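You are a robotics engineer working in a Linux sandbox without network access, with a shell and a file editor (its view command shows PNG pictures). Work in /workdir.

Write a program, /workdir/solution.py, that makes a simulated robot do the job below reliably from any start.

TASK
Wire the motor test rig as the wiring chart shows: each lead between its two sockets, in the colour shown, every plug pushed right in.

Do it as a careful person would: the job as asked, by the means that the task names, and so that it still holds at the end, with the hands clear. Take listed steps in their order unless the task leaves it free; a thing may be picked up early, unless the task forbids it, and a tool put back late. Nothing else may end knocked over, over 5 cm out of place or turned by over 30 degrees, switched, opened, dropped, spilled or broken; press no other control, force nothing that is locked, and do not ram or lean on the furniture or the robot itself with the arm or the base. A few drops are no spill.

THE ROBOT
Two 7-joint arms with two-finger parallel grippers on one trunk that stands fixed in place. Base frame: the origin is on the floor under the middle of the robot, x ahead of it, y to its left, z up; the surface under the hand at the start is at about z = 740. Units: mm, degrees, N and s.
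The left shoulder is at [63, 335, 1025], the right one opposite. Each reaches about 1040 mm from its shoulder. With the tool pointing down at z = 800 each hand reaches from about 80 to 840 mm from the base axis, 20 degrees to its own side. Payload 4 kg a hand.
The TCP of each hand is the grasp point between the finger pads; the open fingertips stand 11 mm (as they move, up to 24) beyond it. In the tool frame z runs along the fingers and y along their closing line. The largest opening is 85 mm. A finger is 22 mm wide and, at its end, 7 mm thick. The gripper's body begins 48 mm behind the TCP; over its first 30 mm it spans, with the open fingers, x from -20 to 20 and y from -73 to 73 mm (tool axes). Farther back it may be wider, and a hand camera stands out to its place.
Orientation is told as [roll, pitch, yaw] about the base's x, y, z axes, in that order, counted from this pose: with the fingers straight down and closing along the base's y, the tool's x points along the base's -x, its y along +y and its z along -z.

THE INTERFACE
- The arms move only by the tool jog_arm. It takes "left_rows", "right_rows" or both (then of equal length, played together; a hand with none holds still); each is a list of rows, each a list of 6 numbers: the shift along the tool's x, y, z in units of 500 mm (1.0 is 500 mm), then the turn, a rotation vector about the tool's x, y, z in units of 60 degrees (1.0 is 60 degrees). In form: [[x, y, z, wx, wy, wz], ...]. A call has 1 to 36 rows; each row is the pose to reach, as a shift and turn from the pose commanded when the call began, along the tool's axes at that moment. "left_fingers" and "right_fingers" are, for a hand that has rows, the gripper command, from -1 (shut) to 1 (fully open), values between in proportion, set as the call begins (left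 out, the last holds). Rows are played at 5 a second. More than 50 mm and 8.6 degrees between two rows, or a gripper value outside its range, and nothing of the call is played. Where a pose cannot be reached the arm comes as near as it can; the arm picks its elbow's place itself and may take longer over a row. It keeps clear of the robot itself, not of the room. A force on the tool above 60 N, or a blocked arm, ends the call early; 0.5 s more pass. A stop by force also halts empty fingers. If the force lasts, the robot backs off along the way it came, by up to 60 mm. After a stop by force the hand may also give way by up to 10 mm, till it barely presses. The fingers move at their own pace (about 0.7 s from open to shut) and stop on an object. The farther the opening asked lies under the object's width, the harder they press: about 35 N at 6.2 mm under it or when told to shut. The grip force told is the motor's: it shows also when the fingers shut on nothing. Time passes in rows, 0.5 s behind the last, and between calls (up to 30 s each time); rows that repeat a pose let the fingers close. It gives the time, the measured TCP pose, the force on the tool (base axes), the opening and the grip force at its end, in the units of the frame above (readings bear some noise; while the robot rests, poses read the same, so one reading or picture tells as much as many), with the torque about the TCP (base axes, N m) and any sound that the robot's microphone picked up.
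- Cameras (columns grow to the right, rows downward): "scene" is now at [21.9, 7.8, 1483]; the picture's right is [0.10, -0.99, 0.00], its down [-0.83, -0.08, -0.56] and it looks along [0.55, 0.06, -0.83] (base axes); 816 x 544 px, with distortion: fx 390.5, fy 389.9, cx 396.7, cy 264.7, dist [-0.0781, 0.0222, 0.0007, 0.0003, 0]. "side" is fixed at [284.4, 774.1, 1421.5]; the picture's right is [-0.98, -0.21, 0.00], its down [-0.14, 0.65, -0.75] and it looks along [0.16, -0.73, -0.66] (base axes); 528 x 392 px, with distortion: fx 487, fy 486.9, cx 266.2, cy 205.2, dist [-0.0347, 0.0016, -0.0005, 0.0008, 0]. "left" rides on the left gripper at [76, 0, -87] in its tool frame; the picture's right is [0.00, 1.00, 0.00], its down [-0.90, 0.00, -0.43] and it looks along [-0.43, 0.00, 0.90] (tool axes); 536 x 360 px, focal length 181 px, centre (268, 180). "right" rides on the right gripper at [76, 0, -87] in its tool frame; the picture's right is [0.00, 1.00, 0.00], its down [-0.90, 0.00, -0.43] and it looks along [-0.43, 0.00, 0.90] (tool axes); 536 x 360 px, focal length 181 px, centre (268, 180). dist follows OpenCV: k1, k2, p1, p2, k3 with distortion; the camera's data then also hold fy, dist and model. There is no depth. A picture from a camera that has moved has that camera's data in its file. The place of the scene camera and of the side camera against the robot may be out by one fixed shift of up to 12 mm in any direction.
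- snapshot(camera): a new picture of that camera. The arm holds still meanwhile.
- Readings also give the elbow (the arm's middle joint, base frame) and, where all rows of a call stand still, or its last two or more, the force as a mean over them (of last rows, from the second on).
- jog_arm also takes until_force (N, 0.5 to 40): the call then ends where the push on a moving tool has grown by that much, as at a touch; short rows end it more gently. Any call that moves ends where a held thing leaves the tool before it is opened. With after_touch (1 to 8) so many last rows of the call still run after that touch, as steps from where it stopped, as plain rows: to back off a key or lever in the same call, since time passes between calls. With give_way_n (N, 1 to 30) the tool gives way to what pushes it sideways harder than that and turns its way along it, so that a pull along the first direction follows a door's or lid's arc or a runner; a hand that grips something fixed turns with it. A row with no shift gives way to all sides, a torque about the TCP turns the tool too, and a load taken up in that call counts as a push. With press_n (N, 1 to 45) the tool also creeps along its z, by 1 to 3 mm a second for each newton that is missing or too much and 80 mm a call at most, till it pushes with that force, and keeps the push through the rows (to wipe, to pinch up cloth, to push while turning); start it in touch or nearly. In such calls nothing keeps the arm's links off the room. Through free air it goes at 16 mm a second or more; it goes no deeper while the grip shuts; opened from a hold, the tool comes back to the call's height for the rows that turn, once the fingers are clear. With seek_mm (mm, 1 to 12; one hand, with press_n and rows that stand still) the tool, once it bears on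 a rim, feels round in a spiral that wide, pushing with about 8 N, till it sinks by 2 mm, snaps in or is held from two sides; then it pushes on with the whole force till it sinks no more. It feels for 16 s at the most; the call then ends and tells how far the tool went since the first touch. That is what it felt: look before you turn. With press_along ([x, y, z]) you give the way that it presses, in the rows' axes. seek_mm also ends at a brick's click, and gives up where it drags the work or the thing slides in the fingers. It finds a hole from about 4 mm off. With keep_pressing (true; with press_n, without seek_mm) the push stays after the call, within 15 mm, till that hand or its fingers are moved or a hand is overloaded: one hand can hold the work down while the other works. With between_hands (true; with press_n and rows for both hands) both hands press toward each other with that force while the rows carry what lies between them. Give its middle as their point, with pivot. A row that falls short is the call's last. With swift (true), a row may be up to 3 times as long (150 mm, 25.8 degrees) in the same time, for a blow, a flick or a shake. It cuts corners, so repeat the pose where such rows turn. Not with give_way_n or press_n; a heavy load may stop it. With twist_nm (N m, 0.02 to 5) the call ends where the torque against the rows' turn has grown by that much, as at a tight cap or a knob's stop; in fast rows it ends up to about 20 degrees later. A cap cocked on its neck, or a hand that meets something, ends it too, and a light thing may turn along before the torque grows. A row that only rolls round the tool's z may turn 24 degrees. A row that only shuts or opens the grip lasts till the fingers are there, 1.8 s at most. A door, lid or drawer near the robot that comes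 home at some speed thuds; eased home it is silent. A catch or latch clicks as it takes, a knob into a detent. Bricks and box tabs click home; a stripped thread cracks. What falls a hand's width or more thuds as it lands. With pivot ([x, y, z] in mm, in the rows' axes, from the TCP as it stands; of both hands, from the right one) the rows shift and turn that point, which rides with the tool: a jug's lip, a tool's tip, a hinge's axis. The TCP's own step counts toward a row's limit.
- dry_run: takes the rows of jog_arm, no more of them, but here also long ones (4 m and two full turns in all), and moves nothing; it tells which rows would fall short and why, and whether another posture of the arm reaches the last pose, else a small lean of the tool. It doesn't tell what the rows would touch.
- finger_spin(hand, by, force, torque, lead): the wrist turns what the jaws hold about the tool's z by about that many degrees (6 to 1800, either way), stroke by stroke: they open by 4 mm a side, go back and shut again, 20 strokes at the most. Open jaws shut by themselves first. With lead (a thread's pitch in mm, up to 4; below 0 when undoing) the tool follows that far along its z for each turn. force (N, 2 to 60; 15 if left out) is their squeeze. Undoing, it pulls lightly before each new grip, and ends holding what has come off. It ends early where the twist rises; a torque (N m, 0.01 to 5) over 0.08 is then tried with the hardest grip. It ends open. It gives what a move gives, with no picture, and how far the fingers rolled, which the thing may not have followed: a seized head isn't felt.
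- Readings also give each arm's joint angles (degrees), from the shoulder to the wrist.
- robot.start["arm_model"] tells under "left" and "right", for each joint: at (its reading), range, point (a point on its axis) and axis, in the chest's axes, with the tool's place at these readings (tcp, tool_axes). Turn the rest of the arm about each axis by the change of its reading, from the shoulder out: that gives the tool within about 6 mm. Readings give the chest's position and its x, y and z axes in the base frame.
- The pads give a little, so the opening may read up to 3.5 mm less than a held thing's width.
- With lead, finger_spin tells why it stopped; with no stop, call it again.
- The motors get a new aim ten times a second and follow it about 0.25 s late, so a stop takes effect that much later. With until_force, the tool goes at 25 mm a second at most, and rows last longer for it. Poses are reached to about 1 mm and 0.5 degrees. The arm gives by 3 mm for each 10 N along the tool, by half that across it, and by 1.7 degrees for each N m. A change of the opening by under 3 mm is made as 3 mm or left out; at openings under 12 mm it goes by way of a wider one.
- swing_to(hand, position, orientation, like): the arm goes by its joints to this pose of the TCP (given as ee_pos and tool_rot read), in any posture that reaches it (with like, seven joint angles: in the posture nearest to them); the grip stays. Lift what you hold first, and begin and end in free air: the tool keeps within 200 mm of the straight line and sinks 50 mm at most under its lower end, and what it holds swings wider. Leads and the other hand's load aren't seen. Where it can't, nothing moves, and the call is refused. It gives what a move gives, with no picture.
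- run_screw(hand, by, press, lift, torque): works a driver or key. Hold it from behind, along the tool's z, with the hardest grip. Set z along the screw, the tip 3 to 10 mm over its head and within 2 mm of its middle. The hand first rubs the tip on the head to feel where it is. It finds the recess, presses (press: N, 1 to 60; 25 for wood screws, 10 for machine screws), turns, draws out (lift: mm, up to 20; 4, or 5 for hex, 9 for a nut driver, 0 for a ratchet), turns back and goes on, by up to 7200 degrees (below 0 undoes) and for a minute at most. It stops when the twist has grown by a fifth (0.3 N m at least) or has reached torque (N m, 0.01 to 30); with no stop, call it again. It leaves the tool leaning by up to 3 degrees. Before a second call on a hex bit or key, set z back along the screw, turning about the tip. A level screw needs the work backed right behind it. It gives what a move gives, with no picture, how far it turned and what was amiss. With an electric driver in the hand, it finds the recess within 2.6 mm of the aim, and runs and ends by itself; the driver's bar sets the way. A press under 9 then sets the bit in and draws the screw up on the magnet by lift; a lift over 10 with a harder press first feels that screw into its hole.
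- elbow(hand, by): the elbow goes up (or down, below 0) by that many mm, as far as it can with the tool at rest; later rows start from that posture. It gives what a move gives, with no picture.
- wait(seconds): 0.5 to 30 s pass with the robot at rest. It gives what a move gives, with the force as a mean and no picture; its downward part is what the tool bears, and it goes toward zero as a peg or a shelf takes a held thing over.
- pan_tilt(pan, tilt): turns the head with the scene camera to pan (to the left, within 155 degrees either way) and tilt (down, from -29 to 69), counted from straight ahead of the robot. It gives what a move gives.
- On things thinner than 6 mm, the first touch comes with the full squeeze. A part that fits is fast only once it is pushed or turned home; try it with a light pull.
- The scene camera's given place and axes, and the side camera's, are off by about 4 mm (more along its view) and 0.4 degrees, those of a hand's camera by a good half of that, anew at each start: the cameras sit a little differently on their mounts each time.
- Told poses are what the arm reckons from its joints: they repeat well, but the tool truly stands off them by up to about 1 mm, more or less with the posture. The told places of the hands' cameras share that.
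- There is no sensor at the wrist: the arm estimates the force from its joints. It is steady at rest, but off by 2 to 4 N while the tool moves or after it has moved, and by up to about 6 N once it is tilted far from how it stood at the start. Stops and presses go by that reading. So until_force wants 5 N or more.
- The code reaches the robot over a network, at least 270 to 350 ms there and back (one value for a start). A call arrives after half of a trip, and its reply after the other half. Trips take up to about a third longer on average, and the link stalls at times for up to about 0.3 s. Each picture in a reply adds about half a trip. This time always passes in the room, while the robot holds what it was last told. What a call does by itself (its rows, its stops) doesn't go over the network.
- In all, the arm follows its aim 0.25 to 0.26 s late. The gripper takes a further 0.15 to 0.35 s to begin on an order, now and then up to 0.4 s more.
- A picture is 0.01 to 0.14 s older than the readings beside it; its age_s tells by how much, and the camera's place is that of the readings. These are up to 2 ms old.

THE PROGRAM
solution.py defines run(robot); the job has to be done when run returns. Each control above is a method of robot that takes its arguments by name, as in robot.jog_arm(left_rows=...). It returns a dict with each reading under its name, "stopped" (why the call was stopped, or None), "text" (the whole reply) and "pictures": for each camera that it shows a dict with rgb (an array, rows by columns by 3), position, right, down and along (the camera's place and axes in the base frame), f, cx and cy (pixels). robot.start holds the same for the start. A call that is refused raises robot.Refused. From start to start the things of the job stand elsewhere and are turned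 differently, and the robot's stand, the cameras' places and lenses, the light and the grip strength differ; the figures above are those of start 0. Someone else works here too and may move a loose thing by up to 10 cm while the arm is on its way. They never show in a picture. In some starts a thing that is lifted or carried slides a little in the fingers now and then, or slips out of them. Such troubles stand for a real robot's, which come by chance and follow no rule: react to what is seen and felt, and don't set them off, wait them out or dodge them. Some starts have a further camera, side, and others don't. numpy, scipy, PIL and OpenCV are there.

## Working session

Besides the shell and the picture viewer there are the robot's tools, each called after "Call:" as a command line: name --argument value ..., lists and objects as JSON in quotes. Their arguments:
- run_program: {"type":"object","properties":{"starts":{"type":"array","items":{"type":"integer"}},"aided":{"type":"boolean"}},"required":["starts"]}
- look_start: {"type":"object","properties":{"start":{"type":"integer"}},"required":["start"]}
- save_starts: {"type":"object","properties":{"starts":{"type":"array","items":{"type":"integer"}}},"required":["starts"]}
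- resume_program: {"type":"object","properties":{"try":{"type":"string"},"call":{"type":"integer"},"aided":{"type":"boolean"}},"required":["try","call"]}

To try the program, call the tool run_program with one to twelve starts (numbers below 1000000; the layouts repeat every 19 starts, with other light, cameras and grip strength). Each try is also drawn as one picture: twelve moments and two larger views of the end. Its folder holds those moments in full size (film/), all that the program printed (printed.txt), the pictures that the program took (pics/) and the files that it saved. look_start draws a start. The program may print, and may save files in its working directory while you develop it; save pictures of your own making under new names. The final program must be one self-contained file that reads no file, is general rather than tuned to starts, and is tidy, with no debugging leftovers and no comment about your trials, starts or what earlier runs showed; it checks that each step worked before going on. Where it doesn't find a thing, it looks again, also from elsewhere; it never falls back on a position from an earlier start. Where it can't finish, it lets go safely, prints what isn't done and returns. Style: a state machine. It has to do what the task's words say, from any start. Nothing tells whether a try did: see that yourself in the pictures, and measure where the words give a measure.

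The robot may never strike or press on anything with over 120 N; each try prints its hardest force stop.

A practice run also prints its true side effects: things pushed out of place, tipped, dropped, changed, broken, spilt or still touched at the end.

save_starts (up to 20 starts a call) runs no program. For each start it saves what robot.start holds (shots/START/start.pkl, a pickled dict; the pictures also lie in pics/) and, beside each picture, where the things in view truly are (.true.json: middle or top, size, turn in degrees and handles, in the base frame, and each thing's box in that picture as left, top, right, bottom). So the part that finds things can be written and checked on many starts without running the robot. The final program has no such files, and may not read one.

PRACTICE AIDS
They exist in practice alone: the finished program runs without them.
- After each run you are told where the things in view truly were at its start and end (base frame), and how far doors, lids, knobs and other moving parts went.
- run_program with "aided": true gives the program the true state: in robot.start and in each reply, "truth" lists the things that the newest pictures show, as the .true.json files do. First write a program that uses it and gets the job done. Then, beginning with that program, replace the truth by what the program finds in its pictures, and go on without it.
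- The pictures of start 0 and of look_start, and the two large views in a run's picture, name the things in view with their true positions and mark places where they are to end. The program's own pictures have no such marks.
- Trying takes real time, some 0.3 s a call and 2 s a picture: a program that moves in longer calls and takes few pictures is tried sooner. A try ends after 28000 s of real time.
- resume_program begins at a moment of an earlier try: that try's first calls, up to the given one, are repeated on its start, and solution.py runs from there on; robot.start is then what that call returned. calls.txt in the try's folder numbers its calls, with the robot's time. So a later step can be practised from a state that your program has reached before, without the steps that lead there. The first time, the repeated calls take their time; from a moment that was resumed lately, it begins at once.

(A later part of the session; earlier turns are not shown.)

```bash
cd /workdir && cat mk.sh && ls -la src src_v041 && diff -r src src_v041 | head -200
```

```text
#!/bin/bash
cd /workdir/src; P="a_head.py b_view.py c_board.py c2_chart.py d_plugs.py d2_held.py d2_lying.py e_hand.py"
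cat $P > ../lib.py; cat $P h_main.py > ../full.py
if [ "$1" == final ]; then grep -v '#D$' ../full.py > ../solution.py; else cat ../full.py "$@" > ../solution.py; fi
src:
total 168
drwxr-xr-x  2 agent agent  4096 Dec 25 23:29 .
drwxr-xr-x 16 agent agent  4096 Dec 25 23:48 ..
-rw-r--r--  1 agent agent  4812 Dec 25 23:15 a_head.py
-rw-r--r--  1 agent agent  4514 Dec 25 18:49 b_view.py
-rw-r--r--  1 agent agent  4844 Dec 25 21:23 c2_chart.py
-rw-r--r--  1 agent agent  5328 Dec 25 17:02 c_board.py
-rw-r--r--  1 agent agent  5415 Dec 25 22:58 d2_held.py
-rw-r--r--  1 agent agent  4136 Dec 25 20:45 d2_lying.py
-rw-r--r--  1 agent agent  4627 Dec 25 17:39 d_plugs.py
-rw-r--r--  1 agent agent  1469 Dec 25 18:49 dev.py
-rw-r--r--  1 agent agent  1013 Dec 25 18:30 drop.py
-rw-r--r--  1 agent agent  7465 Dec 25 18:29 e_hand.py
-rw-r--r--  1 agent agent 40984 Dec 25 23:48 h_main.py
-rw-r--r--  1 agent agent   548 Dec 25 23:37 p1.py
-rw-r--r--  1 agent agent  1452 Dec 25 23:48 res.py
-rw-r--r--  1 agent agent   276 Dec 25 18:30 short.py
-rw-r--r--  1 agent agent   207 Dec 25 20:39 short2.py
-rw-r--r--  1 agent agent  3826 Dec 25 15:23 v1_main.py
-rw-r--r--  1 agent agent  5535 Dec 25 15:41 v2_main.py
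-rw-r--r--  1 agent agent   356 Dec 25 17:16 x1.py
-rw-r--r--  1 agent agent   799 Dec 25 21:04 x2.py
-rw-r--r--  1 agent agent   201 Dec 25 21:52 x3.py
-rw-r--r--  1 agent agent  1415 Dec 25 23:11 x4.py

src_v041:
total 160
drwxr-xr-x  2 agent agent  4096 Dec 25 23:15 .
drwxr-xr-x 16 agent agent  4096 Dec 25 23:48 ..
-rw-r--r--  1 agent agent  4812 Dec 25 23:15 a_head.py
-rw-r--r--  1 agent agent  4514 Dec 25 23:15 b_view.py
-rw-r--r--  1 agent agent  4844 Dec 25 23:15 c2_chart.py
-rw-r--r--  1 agent agent  5328 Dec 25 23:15 c_board.py
-rw-r--r--  1 agent agent  5415 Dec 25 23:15 d2_held.py
-rw-r--r--  1 agent agent  4136 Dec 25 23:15 d2_lying.py
-rw-r--r--  1 agent agent  4627 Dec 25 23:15 d_plugs.py
-rw-r--r--  1 agent agent  1469 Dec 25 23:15 dev.py
-rw-r--r--  1 agent agent  1013 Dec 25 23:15 drop.py
-rw-r--r--  1 agent agent  7465 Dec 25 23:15 e_hand.py
-rw-r--r--  1 agent agent 39904 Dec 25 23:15 h_main.py
-rw-r--r--  1 agent agent  1442 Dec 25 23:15 res.py
-rw-r--r--  1 agent agent   276 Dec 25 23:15 short.py
-rw-r--r--  1 agent agent   207 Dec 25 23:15 short2.py
-rw-r--r--  1 agent agent  3826 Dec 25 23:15 v1_main.py
-rw-r--r--  1 agent agent  5535 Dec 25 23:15 v2_main.py
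-rw-r--r--  1 agent agent   356 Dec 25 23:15 x1.py
-rw-r--r--  1 agent agent   799 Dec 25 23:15 x2.py
-rw-r--r--  1 agent agent   201 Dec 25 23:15 x3.py
-rw-r--r--  1 agent agent  1415 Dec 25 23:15 x4.py
diff -r src/h_main.py src_v041/h_main.py
616c616
<         return self.shed
---
>         return self.choose
654c654
<         hand.travel(place + 40 * UP, axes, self.board.origin[2] + 95, step=25, until_force=CORD_PULL)
---
>         hand.travel(place + 40 * UP, axes, self.board.origin[2] + 95, step=25)
657,661d656
<         if hand.reply["stopped"]:   # a lead has come along and pulls: give it slack, and go no farther
<             print('! lay pulled', hand.position.round(), place.round(), hand.reply[hand.name + "_wrist_force"])  #D
<             hand.move((hand.position + 30 * heading(bearing(self.board.origin - hand.position)), axes))
<             shift = (hand.position - place) * (1, 1, 0)
<             place, self.lay_spot = place + shift, self.lay_spot + shift
667,676d661
<         return self.shed
< 
<     def shed(self):
<         """Rise over the board's side, so that a lead that hangs on a finger slides off and can't drag the board."""
<         hand = self.hand
<         spot = self.on_own_side((np.clip(self.board.local(hand.position)[0], -50, 90), BOARD_SPAN[3]))
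<         low = hand.within_reach(np.r_[spot[:2], hand.position[2]], hand.axes)
<         hand.move(low, hand.within_reach(spot + 0.6 * CORD_LENGTH * UP, hand.axes), step=20, until_force=CORD_PULL)
<         print('! shed', hand.reply["stopped"], hand.position.round())  #D
<         self.robot.snapshot(camera='scene')  #D
Only in src: p1.py
diff -r src/res.py src_v041/res.py
1c1
< # dev only: go on from a moment of try 041_start495
---
> # dev only: go on from a moment of try 036_start412
5,7c5,7
<         self.board=Board(*[636.82, -93.54, 773.39, 0.04]); self.chart=Chart(*[881.28, 6.25, 740.0],1.75,29.63); self.wires=[('black', 'GND', 'BATTERY -'), ('green', 'PWM', 'SIG'), ('red', 'IN', 'BATTERY +'), ('blue', 'MOTOR 1 -', 'A-'), ('red', 'V+', 'OUT'), ('blue', 'MOTOR 2 +', 'B-'), ('yellow', 'MOTOR 1 +', 'A+'), ('yellow', 'MOTOR 2 -', 'B+')]
<         for hand,a,b,cols in zip(self.hands,([526,80,757.6],[526.34, -271.61, 757.39]),([806,80,757.6],[806.56, -270.86, 757.39]),(['yellow','blue','black','red'],['yellow', 'blue', 'green', 'red'])):
<             hand.mount,hand.white=np.array([0.25, 1.31, -0.16, -0.16, -0.02, -0.15]),np.array([185.13999938964844, 159.7899932861328, 158.27000427246094]); self.hand=hand
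---
>         self.board=Board(548.08,-101.9,774.,-0.85); self.chart=Chart(*[806.6, 29.5, 740.0],3.97,29.42); self.wires=[('black', 'GND', 'BATTERY -'), ('blue', 'MOTOR 2 +', 'B-'), ('red', 'IN', 'BATTERY +'), ('red', 'V+', 'OUT'), ('blue', 'MOTOR 1 -', 'A-'), ('green', 'PWM', 'SIG'), ('yellow', 'MOTOR 1 +', 'A+'), ('yellow', 'MOTOR 2 -', 'B+')]
>         for hand,mount,white,a,b,cols in zip(self.hands,([-1.76,2.6,-6.26,0.06,-0.02,0.01],[-0.16,1.77,2.45,-0.13,-0.13,-0.05]),([221.37,184.74,177.1],[211.94,188.32,182.81]),([426.97,80.03,757.64],[426.8,-271.09,758.]),([706.92,79.41,757.64],[707.52,-270.82,758.]),(['yellow','blue','black','red'],['yellow','blue','green','red'])):
>             hand.mount,hand.white=np.array(mount),np.array(white); self.hand=hand
10,12c10,12
<         for e in self.ends: e.done=e.socket not in('OUT','V+'); e.standing=e.socket=='OUT'
<         e=self.end=self.ends[-2]; assert e.socket=='V+'
<         hand.shut=hand.opening<14; e.tries=2; e.laid=True; e.lies_at=np.array([707,-355,746.])
---
>         for e in self.ends: e.done=e.socket!='OUT'; e.standing=False
>         self.end=self.ends[-1]; assert self.end.socket=='OUT'
>         hand.shut=hand.opening<14; self.end.tries=1
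14,16c14,16
<             self.lay_spot=np.array([612,-385,746.]); self.lay_pose=np.array([614.6,-385,764.]),tool_axes(-25.5)
<             return self.lay_down
<         return self.shed if hand.position[0]<640 else self.choose
---
>             self.hold=Hold((0,0,36.5),0); self.yaw=-60.7; self.rack_yaw=-95; self.lay_spot=self.outside(self.end.slot); self.lay_pose=self.lay_spot+40*UP,tool_axes(-95)
>             return self.aim
>         return self.choose
```

```bash
cd /workdir && ./mk.sh final && python -c "import solution" && grep -n '#D' solution.py; awk 'length>120' solution.py | wc -l; wc -l solution.py; cp solution.py solution_v046.py; rm -rf src_v046; cp -r src src_v046; sed -n 1,520p solution.py
```

```text
0
1549 solution.py
"""Wire the motor test rig as its wiring chart shows.

Lengths are mm, angles degrees, and places are in the robot's base frame unless said otherwise.
"""
from itertools import product

import cv2
import numpy as np
from scipy import ndimage
from scipy.optimize import least_squares
from scipy.spatial.transform import Rotation

# The rig's board: sockets as (away from the user, to the left), from the middle of the driver's row.
SOCKETS = {
    "BATTERY -": (92, 100), "BATTERY +": (92, 56), "IN": (92, 6), "OUT": (92, -38), "SIG": (92, -100),
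    "GND": (48, 56), "V+": (48, -56), "PWM": (48, -100),
    "A+": (0, 100), "A-": (0, 56), "B+": (0, -56), "B-": (0, -100),
    "MOTOR 1 +": (-52, 100), "MOTOR 1 -": (-52, 56), "MOTOR 2 +": (-52, -56), "MOTOR 2 -": (-52, -100),
}
# The grey rings round them belong to a print that is a little smaller than the board.
RINGS = {name: 0.985 * np.array(at) + (0.3, 0.0) for name, at in SOCKETS.items()}
DRIVER = (27.0, 0.0)            # middle of the red driver module
RING_RADIUS = 6.9
BOARD_HEIGHT = 34.0
BOARD_SPAN = (-100, 160, -130, 130)
PARTS = (                       # what stands on the board: its span, its height, and the colour of its body
    ((-78, -54, -31, 31), 27, None), ((5, 51, -23, 23), 12, "red"), ((31, 47, -13, 13), 22, "black"),
    ((129, 155, 38, 118), 18, "black"), ((126, 158, -36, 4), 25, "red"), ((126, 150, -109, -85), 17, "black"),
)
TABLE_HEIGHT = 740.0            # roughly; the survey measures it
WORK_AREA, WORK_REACH = (575.0, 0.0), 330.0     # the part of the table that is searched for the board

# The chart: how it leans back, and the size and height (along the card) of its drawing of the board.
CHART_LEAN, CHART_SCALE, CHART_RISE = 30.0, 0.995, 107.5

# The racks and the plugs.
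RACK_HEIGHT, RACK_WIDTH, RACK_PITCH, RACK_SLOTS = 18.0, 20.0, 40.0, 8
PLUG_RADIUS, BODY_LENGTH, PIN_LENGTH = 6.5, 32.0, 15.0
CORD_HEIGHT = 8.0               # where the cord leaves the body, above its foot
CORD_LENGTH = 390.0
COLOURS = ("yellow", "blue", "green", "red", "black")

# The gripper.
PAD_POINT = 13.5                # where a plug's axis crosses the pads, beyond the TCP
GRIP_HEIGHT = 23.0              # and how far that lies above the foot of its body
GRIP_OPENING = 27.0
CAMERA_OFFSET = 76.0            # of a hand's camera, along the tool's x
WRIST_LENGTH = 309.5
ARM_REACH = 280.0, 712.0        # between which the wrist is at ease, from the shoulder

# The work.
HEAD_POSES = (None, dict(pan=8, tilt=50), dict(pan=-10, tilt=45), dict(pan=20, tilt=58), dict(pan=0, tilt=38))
SURVEY_POSES = (((40, 120, 130), 30, 0, 0), ((10, 30, 90), 45, 20, 0), ((30, 40, 80), 70, 0, 20),
                ((20, 175, 130), 90, 0, 0))     # (from the board, yaw, pitch, roll) for the left hand
RACK_SPOTS = (20, 170), (-30, 120), (60, 200)                   # to look down on, in the board's frame
INSPECTION_SPOTS = (-60, 45), (20, 45), (100, 45), (90, -15)
CARRY_HEIGHT = 44.0             # of a carried plug's tip over the board
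CORD_SWEEP = 30.0               # cords are led so much more toward the user than to their slot, past the waiting plugs
CORD_WAYS = (115, 133), (115, 168)      # but within these bearings, from an inner socket and from one at the edge
CORD_PULL = 8.0                 # N, at which a cord counts as caught
TOP_PUSHES = 16, 19, 22         # N, on a plug's top; the gentlest first, since the hand shoots on when it snaps
SLANT = 60.0                    # between the fingers and a plug that is taken up to be stood in the rack
LAY_WAY = 25.0                  # a plug is laid down with its pin ahead and this much outward
HAUL_PITCH = -50.0              # of a hand that holds a lead high up
UPRIGHT_SCORE = 0.3             # the least score of a standing plug
LOOSE_SCORE = 0.7               # and of a lying one, its pin included
MAX_TRIES, MAX_MISHAPS = 14, 6  # for one plug, and refused calls in all

UP = np.array([0.0, 0.0, 1.0])
TOOL_DOWN = np.diag([-1.0, 1.0, -1.0])


def unit(v):
    return np.asarray(v, float) / np.linalg.norm(v, axis=-1, keepdims=True)


def heading(angle):
    """The level unit vector at this angle from the base's x."""
    a = np.radians(angle)
    return np.stack([np.cos(a), np.sin(a), np.zeros_like(a)], -1)


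def bearing(v):
    return float(np.degrees(np.arctan2(v[1], v[0])))


def wrap(angle):
    return (angle + 180.0) % 360.0 - 180.0


def turn(axis, angle):
    return Rotation.from_rotvec(np.asarray(axis, float) * angle, degrees=True).as_matrix()


def tool_axes(yaw, pitch=0.0, roll=0.0):
    """The tool's axes as columns. A positive pitch lifts the camera's side away from the table."""
    return Rotation.from_euler("xyz", [roll, pitch, yaw], degrees=True).as_matrix() @ TOOL_DOWN


def ramp(x, low, high):
    return np.clip((x - low) / (high - low), 0.0, 1.0)


# ---------------------------------------------------------------------------------------- pictures

class View:
    """A picture with its camera. `mount` corrects the camera's told place (shift, turn; own axes)."""

    def __init__(self, picture, mount=np.zeros(6), white=None):
        self.picture = picture
        self.rgb = np.asarray(picture["rgb"], np.float32)
        self.white = white
        self._maps = {}
        self.set_mount(mount)

    def set_mount(self, mount):
        told = np.stack([self.picture[k] for k in ("right", "down", "along")], 1)
        self.position = np.asarray(self.picture["position"], float) + told @ mount[:3]
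        self.axes = told @ Rotation.from_rotvec(mount[3:], degrees=True).as_matrix()

    def project(self, points):
        p = self.picture
        d = (np.asarray(points, float) - self.position) @ self.axes
        depth = np.maximum(d[..., 2], 1e-3)
        x, y = np.clip(d[..., 0] / depth, -3, 3), np.clip(d[..., 1] / depth, -3, 3)
        if p.get("dist") is not None:
            k1, k2, p1, p2, k3 = p["dist"]
            r = x * x + y * y
            gain = 1 + k1 * r + k2 * r ** 2 + k3 * r ** 3
            x, y = (x * gain + 2 * p1 * x * y + p2 * (r + 2 * x * x),
                    y * gain + p1 * (r + 2 * y * y) + 2 * p2 * x * y)
        return np.stack([p["f"] * x + p["cx"], p.get("fy", p["f"]) * y + p["cy"]], -1)

    def sees(self, points, margin=2):
        uv = self.project(points)
        size = np.array(self.rgb.shape[1::-1])
        return np.all((uv >= margin) & (uv < size - margin - 1), -1)

    def shows(self, points):
        """Whether a hand camera sees the points past its nearly shut fingers."""
        u, v = np.moveaxis(self.project(points) - (self.picture["cx"], self.picture["cy"]), -1, 0)
        return self.sees(points, 12) & ((v < 8) | (np.abs(u) > 45 + 1.45 * v))

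    def sample(self, image, points):
        """The image's values at these places; 0 outside the picture."""
        uv = self.project(points)
        coords = [uv[..., 1], uv[..., 0]]
        if image.ndim == 2:
            return ndimage.map_coordinates(image, coords, order=1)
        return np.stack([ndimage.map_coordinates(image[..., k], coords, order=1) for k in range(3)], -1)

    @property
    def grey(self):
        if "grey" not in self._maps:
            self._maps["grey"] = self.rgb.mean(2)
        return self._maps["grey"]

    def likeness(self, colour):
        if colour not in self._maps:
            smooth = cv2.GaussianBlur(self.rgb, (0, 0), 0.6)
            self._maps[colour] = likeness(smooth / self.white, colour).astype(np.float32)
        return self._maps[colour]

    def patches(self, colour):
        """Like `likeness`, but black counts only where it is darker than what lies around it."""
        if ("patches", colour) not in self._maps:
            patches = self.likeness(colour).copy()
            if colour == "black":
                grey = cv2.GaussianBlur(self.grey, (0, 0), 0.8) + 3
                around = cv2.morphologyEx(grey, cv2.MORPH_CLOSE, cv2.getStructuringElement(cv2.MORPH_ELLIPSE, (27, 27)))
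                patches *= ramp(1 - grey / around, 0.12, 0.35)
            self._maps["patches", colour] = patches
        return self._maps["patches", colour]

    def hide(self, colour, corners):
        """Take a known thing out of the patches of its colour."""
        if np.all((corners - self.position) @ self.axes[:, 2] > 10):
            cv2.fillConvexPoly(self.patches(colour), cv2.convexHull(self.project(corners).round().astype(np.int32)), 0)


def likeness(rgb, colour):
    """How much each pixel (white is 1, 1, 1) looks like the colour, from 0 to 1."""
    r, g, b = rgb[..., 0], rgb[..., 1], rgb[..., 2]
    top = np.maximum(np.maximum(r, g), b)
    scale = top + 0.04
    if colour == "yellow":
        return ramp((np.minimum(r, g) - b) / scale, 0.22, 0.45)
    if colour == "red":
        return ramp((r - np.maximum(g, b)) / scale, 0.25, 0.5) * ramp(np.abs(g - b) / scale, 0.3, 0.15)
    if colour == "blue":
        return ramp((b - np.maximum(r, g)) / scale, 0.12, 0.3)
    if colour == "green":
        return ramp((g - np.maximum(r, b)) / scale, 0.08, 0.28)
    spread = top - np.minimum(np.minimum(r, g), b)
    return ramp(top, 0.5, 0.28) * ramp(spread, 0.14, 0.07)


def level_grid(x_range, y_range, z, step):
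    x, y = np.meshgrid(np.arange(*x_range, step), np.arange(*y_range, step), indexing="ij")
    return np.stack([x, y, np.full_like(x, z, dtype=float)], -1)


# --------------------------------------------------------------------------------------- the board

class Board:
    """The pose of the board's top."""

    def __init__(self, x, y, z, yaw):
        self.origin, self.yaw = np.array([x, y, z], float), float(yaw)

    @property
    def pose(self):
        return np.r_[self.origin, self.yaw]

    @property
    def table(self):
        return self.origin[2] - BOARD_HEIGHT

    def place(self, local):
        local = np.asarray(local, float)
        return self.origin + local[..., :1] * heading(self.yaw) + local[..., 1:2] * heading(self.yaw + 90)

    def local(self, points):
        d = np.asarray(points, float) - self.origin
        return np.stack([d @ heading(self.yaw), d @ heading(self.yaw + 90), d[..., 2]], -1)

    def socket(self, name):
        return self.place(SOCKETS[name])


def search_board(view, guess, reach, swing):
    """Match the pattern of sockets and the red driver within this shift and turn of the guess."""
    step = 2.0
    x, y, z = guess.origin
    grid = level_grid((x - reach - 130, x + reach + 130), (y - reach - 130, y + reach + 130), z, step)
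    rgb = view.sample(view.rgb, grid).astype(np.float32) + 8
    grey = np.log(rgb.mean(2))
    around = cv2.morphologyEx(cv2.blur(grey, (2, 2)), cv2.MORPH_CLOSE, np.ones((9, 9)), anchor=(4, 4))
    spots = np.clip(around - cv2.blur(grey, (5, 5)), 0, 0.4) / 0.4
    spots = spots - cv2.blur(spots, (13, 13))
    red = cv2.blur(ramp((rgb[..., 0] - rgb[..., 1:].max(2)) / rgb[..., 0], 0.3, 0.5), (19, 19))
    marks = [(spots, at, 1.0) for at in RINGS.values()] + [(red, DRIVER, 5.0)]
    best = (-np.inf, None)
    for yaw in guess.yaw + np.arange(-swing, swing + 0.1, 1.5):
        frame, score = Board(0, 0, 0, yaw), -100.0 * (np.abs(grid - guess.origin).max(2) > reach)
        for image, at, weight in marks:
            shift = np.round(frame.place(at)[:2] / step)
            score += weight * ndimage.shift(image, -shift, order=0)
        i = np.unravel_index(np.argmax(score), score.shape)
        if score[i] > best[0]:
            best = (score[i], Board(*grid[i], yaw))
    return best[1], float(best[0])


def find_ring(view, guess):
    """The pixel of the middle of the socket ring near the guess, or None if no clean ring is there."""
    spokes = heading(np.arange(0, 360, 10.0))
    design = np.c_[spokes[:, :2], np.ones(len(spokes))]
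    middle = np.array(guess, float)
    for reach in (3.6, 2.6, 2.0, 2.0):
        radii = RING_RADIUS + np.arange(-reach, reach + 0.01, 0.25)
        points = middle + spokes[:, None] * radii[None, :, None]
        if not view.sees(points).all():
            return None
        profile = ndimage.gaussian_filter1d(view.sample(view.grey, points), 1.0, axis=1)
        rise = np.diff(profile, axis=1)
        near_peak = np.abs(np.arange(rise.shape[1]) - rise.argmax(1)[:, None]) <= 4
        weight = np.clip(rise - 0.5 * rise.max(1, keepdims=True), 0, None) * near_peak
        edge = (weight * (radii[1:] + radii[:-1]) / 2).sum(1) / (weight.sum(1) + 1e-9)
        good = np.ones(len(spokes), bool)
        for _ in range(3):
            fit = np.linalg.lstsq(design[good], edge[good], rcond=None)[0]
            error = np.abs(edge - design @ fit)
            good = error < max(0.25, 2.5 * np.median(error))
        middle[:2] += fit[:2]
    contrast = np.median(profile[:, 2] / (profile[:, -1] + 1e-9))
    if (error < 0.4).sum() < 28 or abs(fit[2] - RING_RADIUS) > 0.6 or not 0.4 < contrast < 0.87:
        return None
    return view.project(middle)


def find_rings(view, board, names):
    found = {name: find_ring(view, board.place(RINGS[name])) for name in names}
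    return {name: pixel for name, pixel in found.items() if pixel is not None}


def fit_board(view, rings, board, free_height=False):
    """Move the board so that its sockets fall on the rings that were found."""
    local = np.array([RINGS[name] for name in rings])
    pixels = np.array(list(rings.values()))
    slack = np.array([20.0, 20.0, 20.0 if free_height else 0.02, 1.0])

    def misfit(pose):
        error = view.project(Board(*pose).place(local)) - pixels
        return np.r_[error.ravel() / 0.15, (pose - board.pose) / slack]

    return Board(*least_squares(misfit, board.pose, loss="soft_l1").x)


def calibrate(views, rings, board):
    """Find how a hand camera sits on its mount, and the board, from views in different attitudes."""
    def misfit(x):
        pose, errors = Board(*x[6:10]), [x[:3] / 3.0, x[3:6] / 0.3, x[10:] / 0.3]
        for view, found, wobble in zip(views, rings, x[10:].reshape(-1, 3)):
            view.set_mount(x[:6])
            if found:
                places = pose.place([RINGS[name] for name in found]) + wobble
                errors.append((view.project(places) - np.array(list(found.values()))).ravel() / 0.12)
        return np.concatenate(errors)

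    x = least_squares(misfit, np.r_[np.zeros(6), board.pose, np.zeros(3 * len(views))], loss="soft_l1").x
    misfit(x)
    return x[:6], Board(*x[6:10])


def paper_white(view, board, names):
    """The colour of the board's white print round these sockets."""
    points = np.array([board.socket(name) for name in names])[:, None] + 10 * heading(np.arange(0, 360, 20.0))
    return np.percentile(view.sample(view.rgb, points).reshape(-1, 3), 70, axis=0)


# --------------------------------------------------------------------------------------- the chart

class Chart:
    """The leaning card. Its drawing repeats the board's sockets; x, y lie on the table below its middle."""

    def __init__(self, x, y, z, yaw, lean=CHART_LEAN):
        self.foot, self.yaw, self.lean = np.array([x, y, z], float), float(yaw), float(lean)
        self.slope = np.cos(np.radians(lean)) * UP + np.sin(np.radians(lean)) * heading(yaw)

    def place(self, local):
        local = np.asarray(local, float) * CHART_SCALE
        return self.foot + (local[..., :1] + CHART_RISE) * self.slope + local[..., 1:2] * heading(self.yaw + 90)

    def clearance(self, points):
        """How far the points lie in front of the card."""
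        return (np.asarray(points, float) - self.foot) @ np.cross(self.slope, heading(self.yaw + 90))


def ink_dots(view, chart, local, step):
    """A map of dot-sized marks on the card."""
    paper = view.sample(view.rgb.min(2), chart.place(local)).astype(np.float32) + 5
    size = int(22 / step) | 1
    ink = 1 - paper / cv2.morphologyEx(paper, cv2.MORPH_CLOSE, np.ones((size, size)))
    size = int(7 / step) | 1
    return cv2.morphologyEx(np.clip(ink, 0, 0.65), cv2.MORPH_OPEN, np.ones((size, size))) / 0.65


def search_chart(view, board):
    """Find the chart behind the board. None unless every dot of its drawing shows."""
    step, dots = 2.5, np.array(list(SOCKETS.values()))
    local = level_grid((-200, 260), (-450, 450), 0, step)[..., :2]
    best = (-np.inf,)
    for behind in range(140, 420, 45):
        for yaw in range(-32, 33, 4):
            chart = Chart(board.origin[0] + behind, board.origin[1], board.table, yaw)
            ink = cv2.blur(ink_dots(view, chart, local, step), (3, 3))
            score = sum(ndimage.shift(ink, -np.round(dot / step), order=0) for dot in dots)
            i = np.unravel_index(np.argmax(score), score.shape)
            if score[i] > best[0]:
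                best = (score[i], chart, local[i])
    _, chart, shift = best
    patch = level_grid((-20, 20.1), (-20, 20.1), 0, 1.0)[..., :2]
    middles = []
    for dot in dots + shift:
        weight = ink_dots(view, chart, dot + patch, 1.0) ** 2 * (np.linalg.norm(patch, axis=-1) < 10)
        if weight.sum() < 35:
            return None
        middles.append(dot + (weight[..., None] * patch).sum((0, 1)) / weight.sum())
    pixels = view.project(chart.place(middles))

    def misfit(x):
        error = view.project(Chart(x[0], x[1], board.table, x[2], x[3]).place(dots)) - pixels
        return np.r_[error.ravel(), (x[3] - CHART_LEAN) / 2]

    fit = least_squares(misfit, [*chart.foot[:2], chart.yaw, CHART_LEAN], loss="soft_l1")
    return Chart(*fit.x[:2], board.table, *fit.x[2:]) if np.abs(fit.fun).max() < 2.0 else None


def read_chart(view, chart):
    """The drawn wires as (colour, socket, socket), or None unless all sockets pair up clearly."""
    corner = np.array([-100.0, -140.0])
    card = view.sample(view.rgb, chart.place(corner + level_grid((0, 240), (0, 280), 0, 1.0)[..., :2]))
    paper = cv2.blur(cv2.morphologyEx(cv2.blur(card, (3, 3)), cv2.MORPH_CLOSE, np.ones((25, 25))), (15, 15))
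    card = (card + 0.01) / (paper + 0.01)

    def print_at(local):
        coords = np.moveaxis(local - corner, -1, 0)
        return np.stack([ndimage.map_coordinates(card[..., k], coords, order=1) for k in range(3)], -1)

    core = level_grid((-2, 2.1), (-2, 2.1), 0, 2.0)[..., :2].reshape(-1, 2)
    shade, colour_of = {}, {}
    for name, dot in SOCKETS.items():
        shade[name] = print_at(dot + core).mean(0)
        match = [likeness(shade[name], colour) for colour in COLOURS]
        if max(match) < 0.4:
            return None
        colour_of[name] = COLOURS[int(np.argmax(match))]

    def line_strength(a, b):
        """How well some gently bowed line of their colour joins two dots."""
        start, span = np.array(SOCKETS[a]), np.subtract(SOCKETS[b], SOCKETS[a])
        length, across = np.linalg.norm(span), unit([-span[1], span[0]])
        t = np.linspace(9 / length, 1 - 9 / length, 24)[:, None]
        bows = np.linspace(-0.2, 0.2, 33)[:, None, None] * length * 4 * t * (1 - t) * across
        ink = 1 - print_at(start + t * span + bows)
        tint = 1 - shade[a]
        amount = ink @ tint / (tint @ tint) - np.linalg.norm(np.cross(ink, unit(tint)), axis=-1)
        return np.percentile(amount, 30, axis=1).max()

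    names = list(SOCKETS)
    pairs = [(line_strength(a, b), a, b) for i, a in enumerate(names) for b in names[:i]
             if colour_of[a] == colour_of[b]]
    wires, free = [], set(names)
    for strength, a, b in sorted(pairs, reverse=True):
        if strength > 0.2 and {a, b} <= free:
            wires.append((colour_of[a], a, b))
            free -= {a, b}
    return None if free else wires


# --------------------------------------------------------------------------------------- the plugs

def outline(view, foot, axis, grow):
    """Points round a plug's body as the view sees it, `grow` outside its edge.

    `foot` is the middle of the body's end at the pin and `axis` points from there to its top.
    """
    foot = np.asarray(foot, float)[..., None, :]
    axis = np.asarray(axis, float)[..., None, :]
    sight = unit(foot + axis * BODY_LENGTH / 2 - view.position)
    side = unit(np.cross(sight, axis) + 1e-9)
    ahead = np.cross(axis, side)
    lengthwise = np.cross(side, sight)
    towards_top = np.sign((lengthwise * axis).sum(-1, keepdims=True) + 1e-9)
    facing = np.sign((ahead * lengthwise).sum(-1, keepdims=True) + 1e-9) * towards_top
    arc = np.radians(np.linspace(-75, 75, 7))[:, None]
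    rim = PLUG_RADIUS * (np.sin(arc) * side + np.cos(arc) * ahead * facing)
    rim = rim + grow * (np.sin(arc) * side + np.cos(arc) * lengthwise * towards_top)
    flank = foot + axis * np.linspace(2, BODY_LENGTH - 2, 6)[:, None]
    edge = (PLUG_RADIUS + grow) * side
    return np.concatenate([foot - rim, foot + axis * BODY_LENGTH + rim, flank + edge, flank - edge], -2)


def body_score(view, image, foot, axis=UP, band=1.5):
    """How well a plug's body in this pose matches a map of its colour, up to 1."""
    inside = view.sample(image, outline(view, foot, axis, -band))
    core = view.sample(image, outline(view, foot, axis, -4.5))
    outside = view.sample(image, outline(view, foot, axis, band))
    return 0.6 * inside.mean(-1) + 0.4 * core.mean(-1) - outside.mean(-1)


def fit_standing(views, colour, guess, reach=4.0):
    """The foot of the upright plug near the guess, and its score."""
    best = np.array(guess, float)
    for span, step in ((reach, 1.0), (1.0, 0.2)):
        feet = best + level_grid((-span, span + 0.01), (-span, span + 0.01), 0, step).reshape(-1, 3)
        score = np.mean([body_score(view, view.likeness(colour), feet) for view in views], 0)
        weight = np.clip(score - score.max() + 0.02, 0, None)
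        best = feet[np.argmax(score)] if step == 1.0 else weight @ feet / weight.sum()
    return best, float(score.max())


def find_rack(view, board, side):
    """Find the row of plugs on one side of the board: its slots, and each pair's colour and score."""
    step = 2.5
    x, y = board.origin[:2]
    grid = level_grid((x - 270, x + 290), sorted((y + side * 125, y + side * 290)), board.table + RACK_HEIGHT, step)
    maps = np.array([body_score(view, view.likeness(colour), grid, band=2.5) for colour in COLOURS])
    best = (-np.inf,)
    for yaw in np.arange(-15, 15.1, 0.5):
        offsets = np.arange(RACK_SLOTS)[:, None] * RACK_PITCH * heading(yaw)
        slots = np.array([ndimage.shift(maps, np.r_[0, -np.round(o[:2] / step)], order=0) for o in offsets])
        pairs = (slots[::2] + slots[1::2]) / 2
        total = pairs.max(1).sum(0)
        i, j = np.unravel_index(np.argmax(total), total.shape)
        if total[i, j] > best[0]:
            best = (total[i, j], grid[i, j] + offsets, pairs[:, :, i, j])
    colours = [COLOURS[k] for k in best[2].argmax(1)]
    fits = [fit_standing([view], colours[k // 2], slot) for k, slot in enumerate(best[1])]
    feet, scores = np.array([f[0] for f in fits]), np.array([f[1] for f in fits])
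    index = np.arange(RACK_SLOTS)
    line = np.polyfit(index, feet, 1, w=np.clip(scores - 0.25, 0.01, None))
    return line[1] + index[:, None] * line[0], colours, scores


def find_slot(view, guess):
    """The middle of the rack's hole near the guess; the guess itself if no hole shows."""
    places = guess + level_grid((-4, 4.1), (-4, 4.1), 0, 0.25).reshape(-1, 3)
    spokes = heading(np.arange(0, 360, 30.0))
    hole, around = (view.sample(view.grey, places[:, None] + radius * spokes) for radius in (1.5, 3.5))
    score = 1 - hole.mean(1) / (np.percentile(around, 25, axis=1) + 1)
    weight = np.clip(score - score.max() + 0.05, 0, None)
    return weight @ places / weight.sum() if score.max() > 0.3 else guess


def cord_bearing(view, colour, foot):
    """The way the cord leaves an upright plug, or None if it doesn't show."""
    angles = np.arange(0.0, 360.0, 5.0)
    rays = foot + CORD_HEIGHT * UP + heading(angles)[:, None] * np.arange(9.0, 24.0, 2.0)[:, None]
    aside = 4.5 * heading(angles + 90)[:, None]
    image = view.likeness(colour)
    ridge = view.sample(image, rays) - np.maximum(view.sample(image, rays + aside), view.sample(image, rays - aside))
    score = np.clip(ridge, 0, None).mean(1)
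    return float(angles[np.argmax(score)]) if score.max() > 0.25 else None


class Hold:
    """How a plug sits between the pads, in the tool's frame: the foot of its body, and its lean about y."""

    def __init__(self, foot, lean):
        self.foot, self.lean = np.array(foot, float), float(lean)
        self.across, _, along = turn((0, 1, 0), lean).T
        self.axis = -along
        self.tip = self.foot - PIN_LENGTH * self.axis
        self.slanted = lean < -40   # so far that the camera sees the other side of the body

    def slid(self, across, sideways, along, lean):
        """The hold after a turn about the middle of the pads and a shift."""
        turned = Hold(self.foot, self.lean + lean)
```

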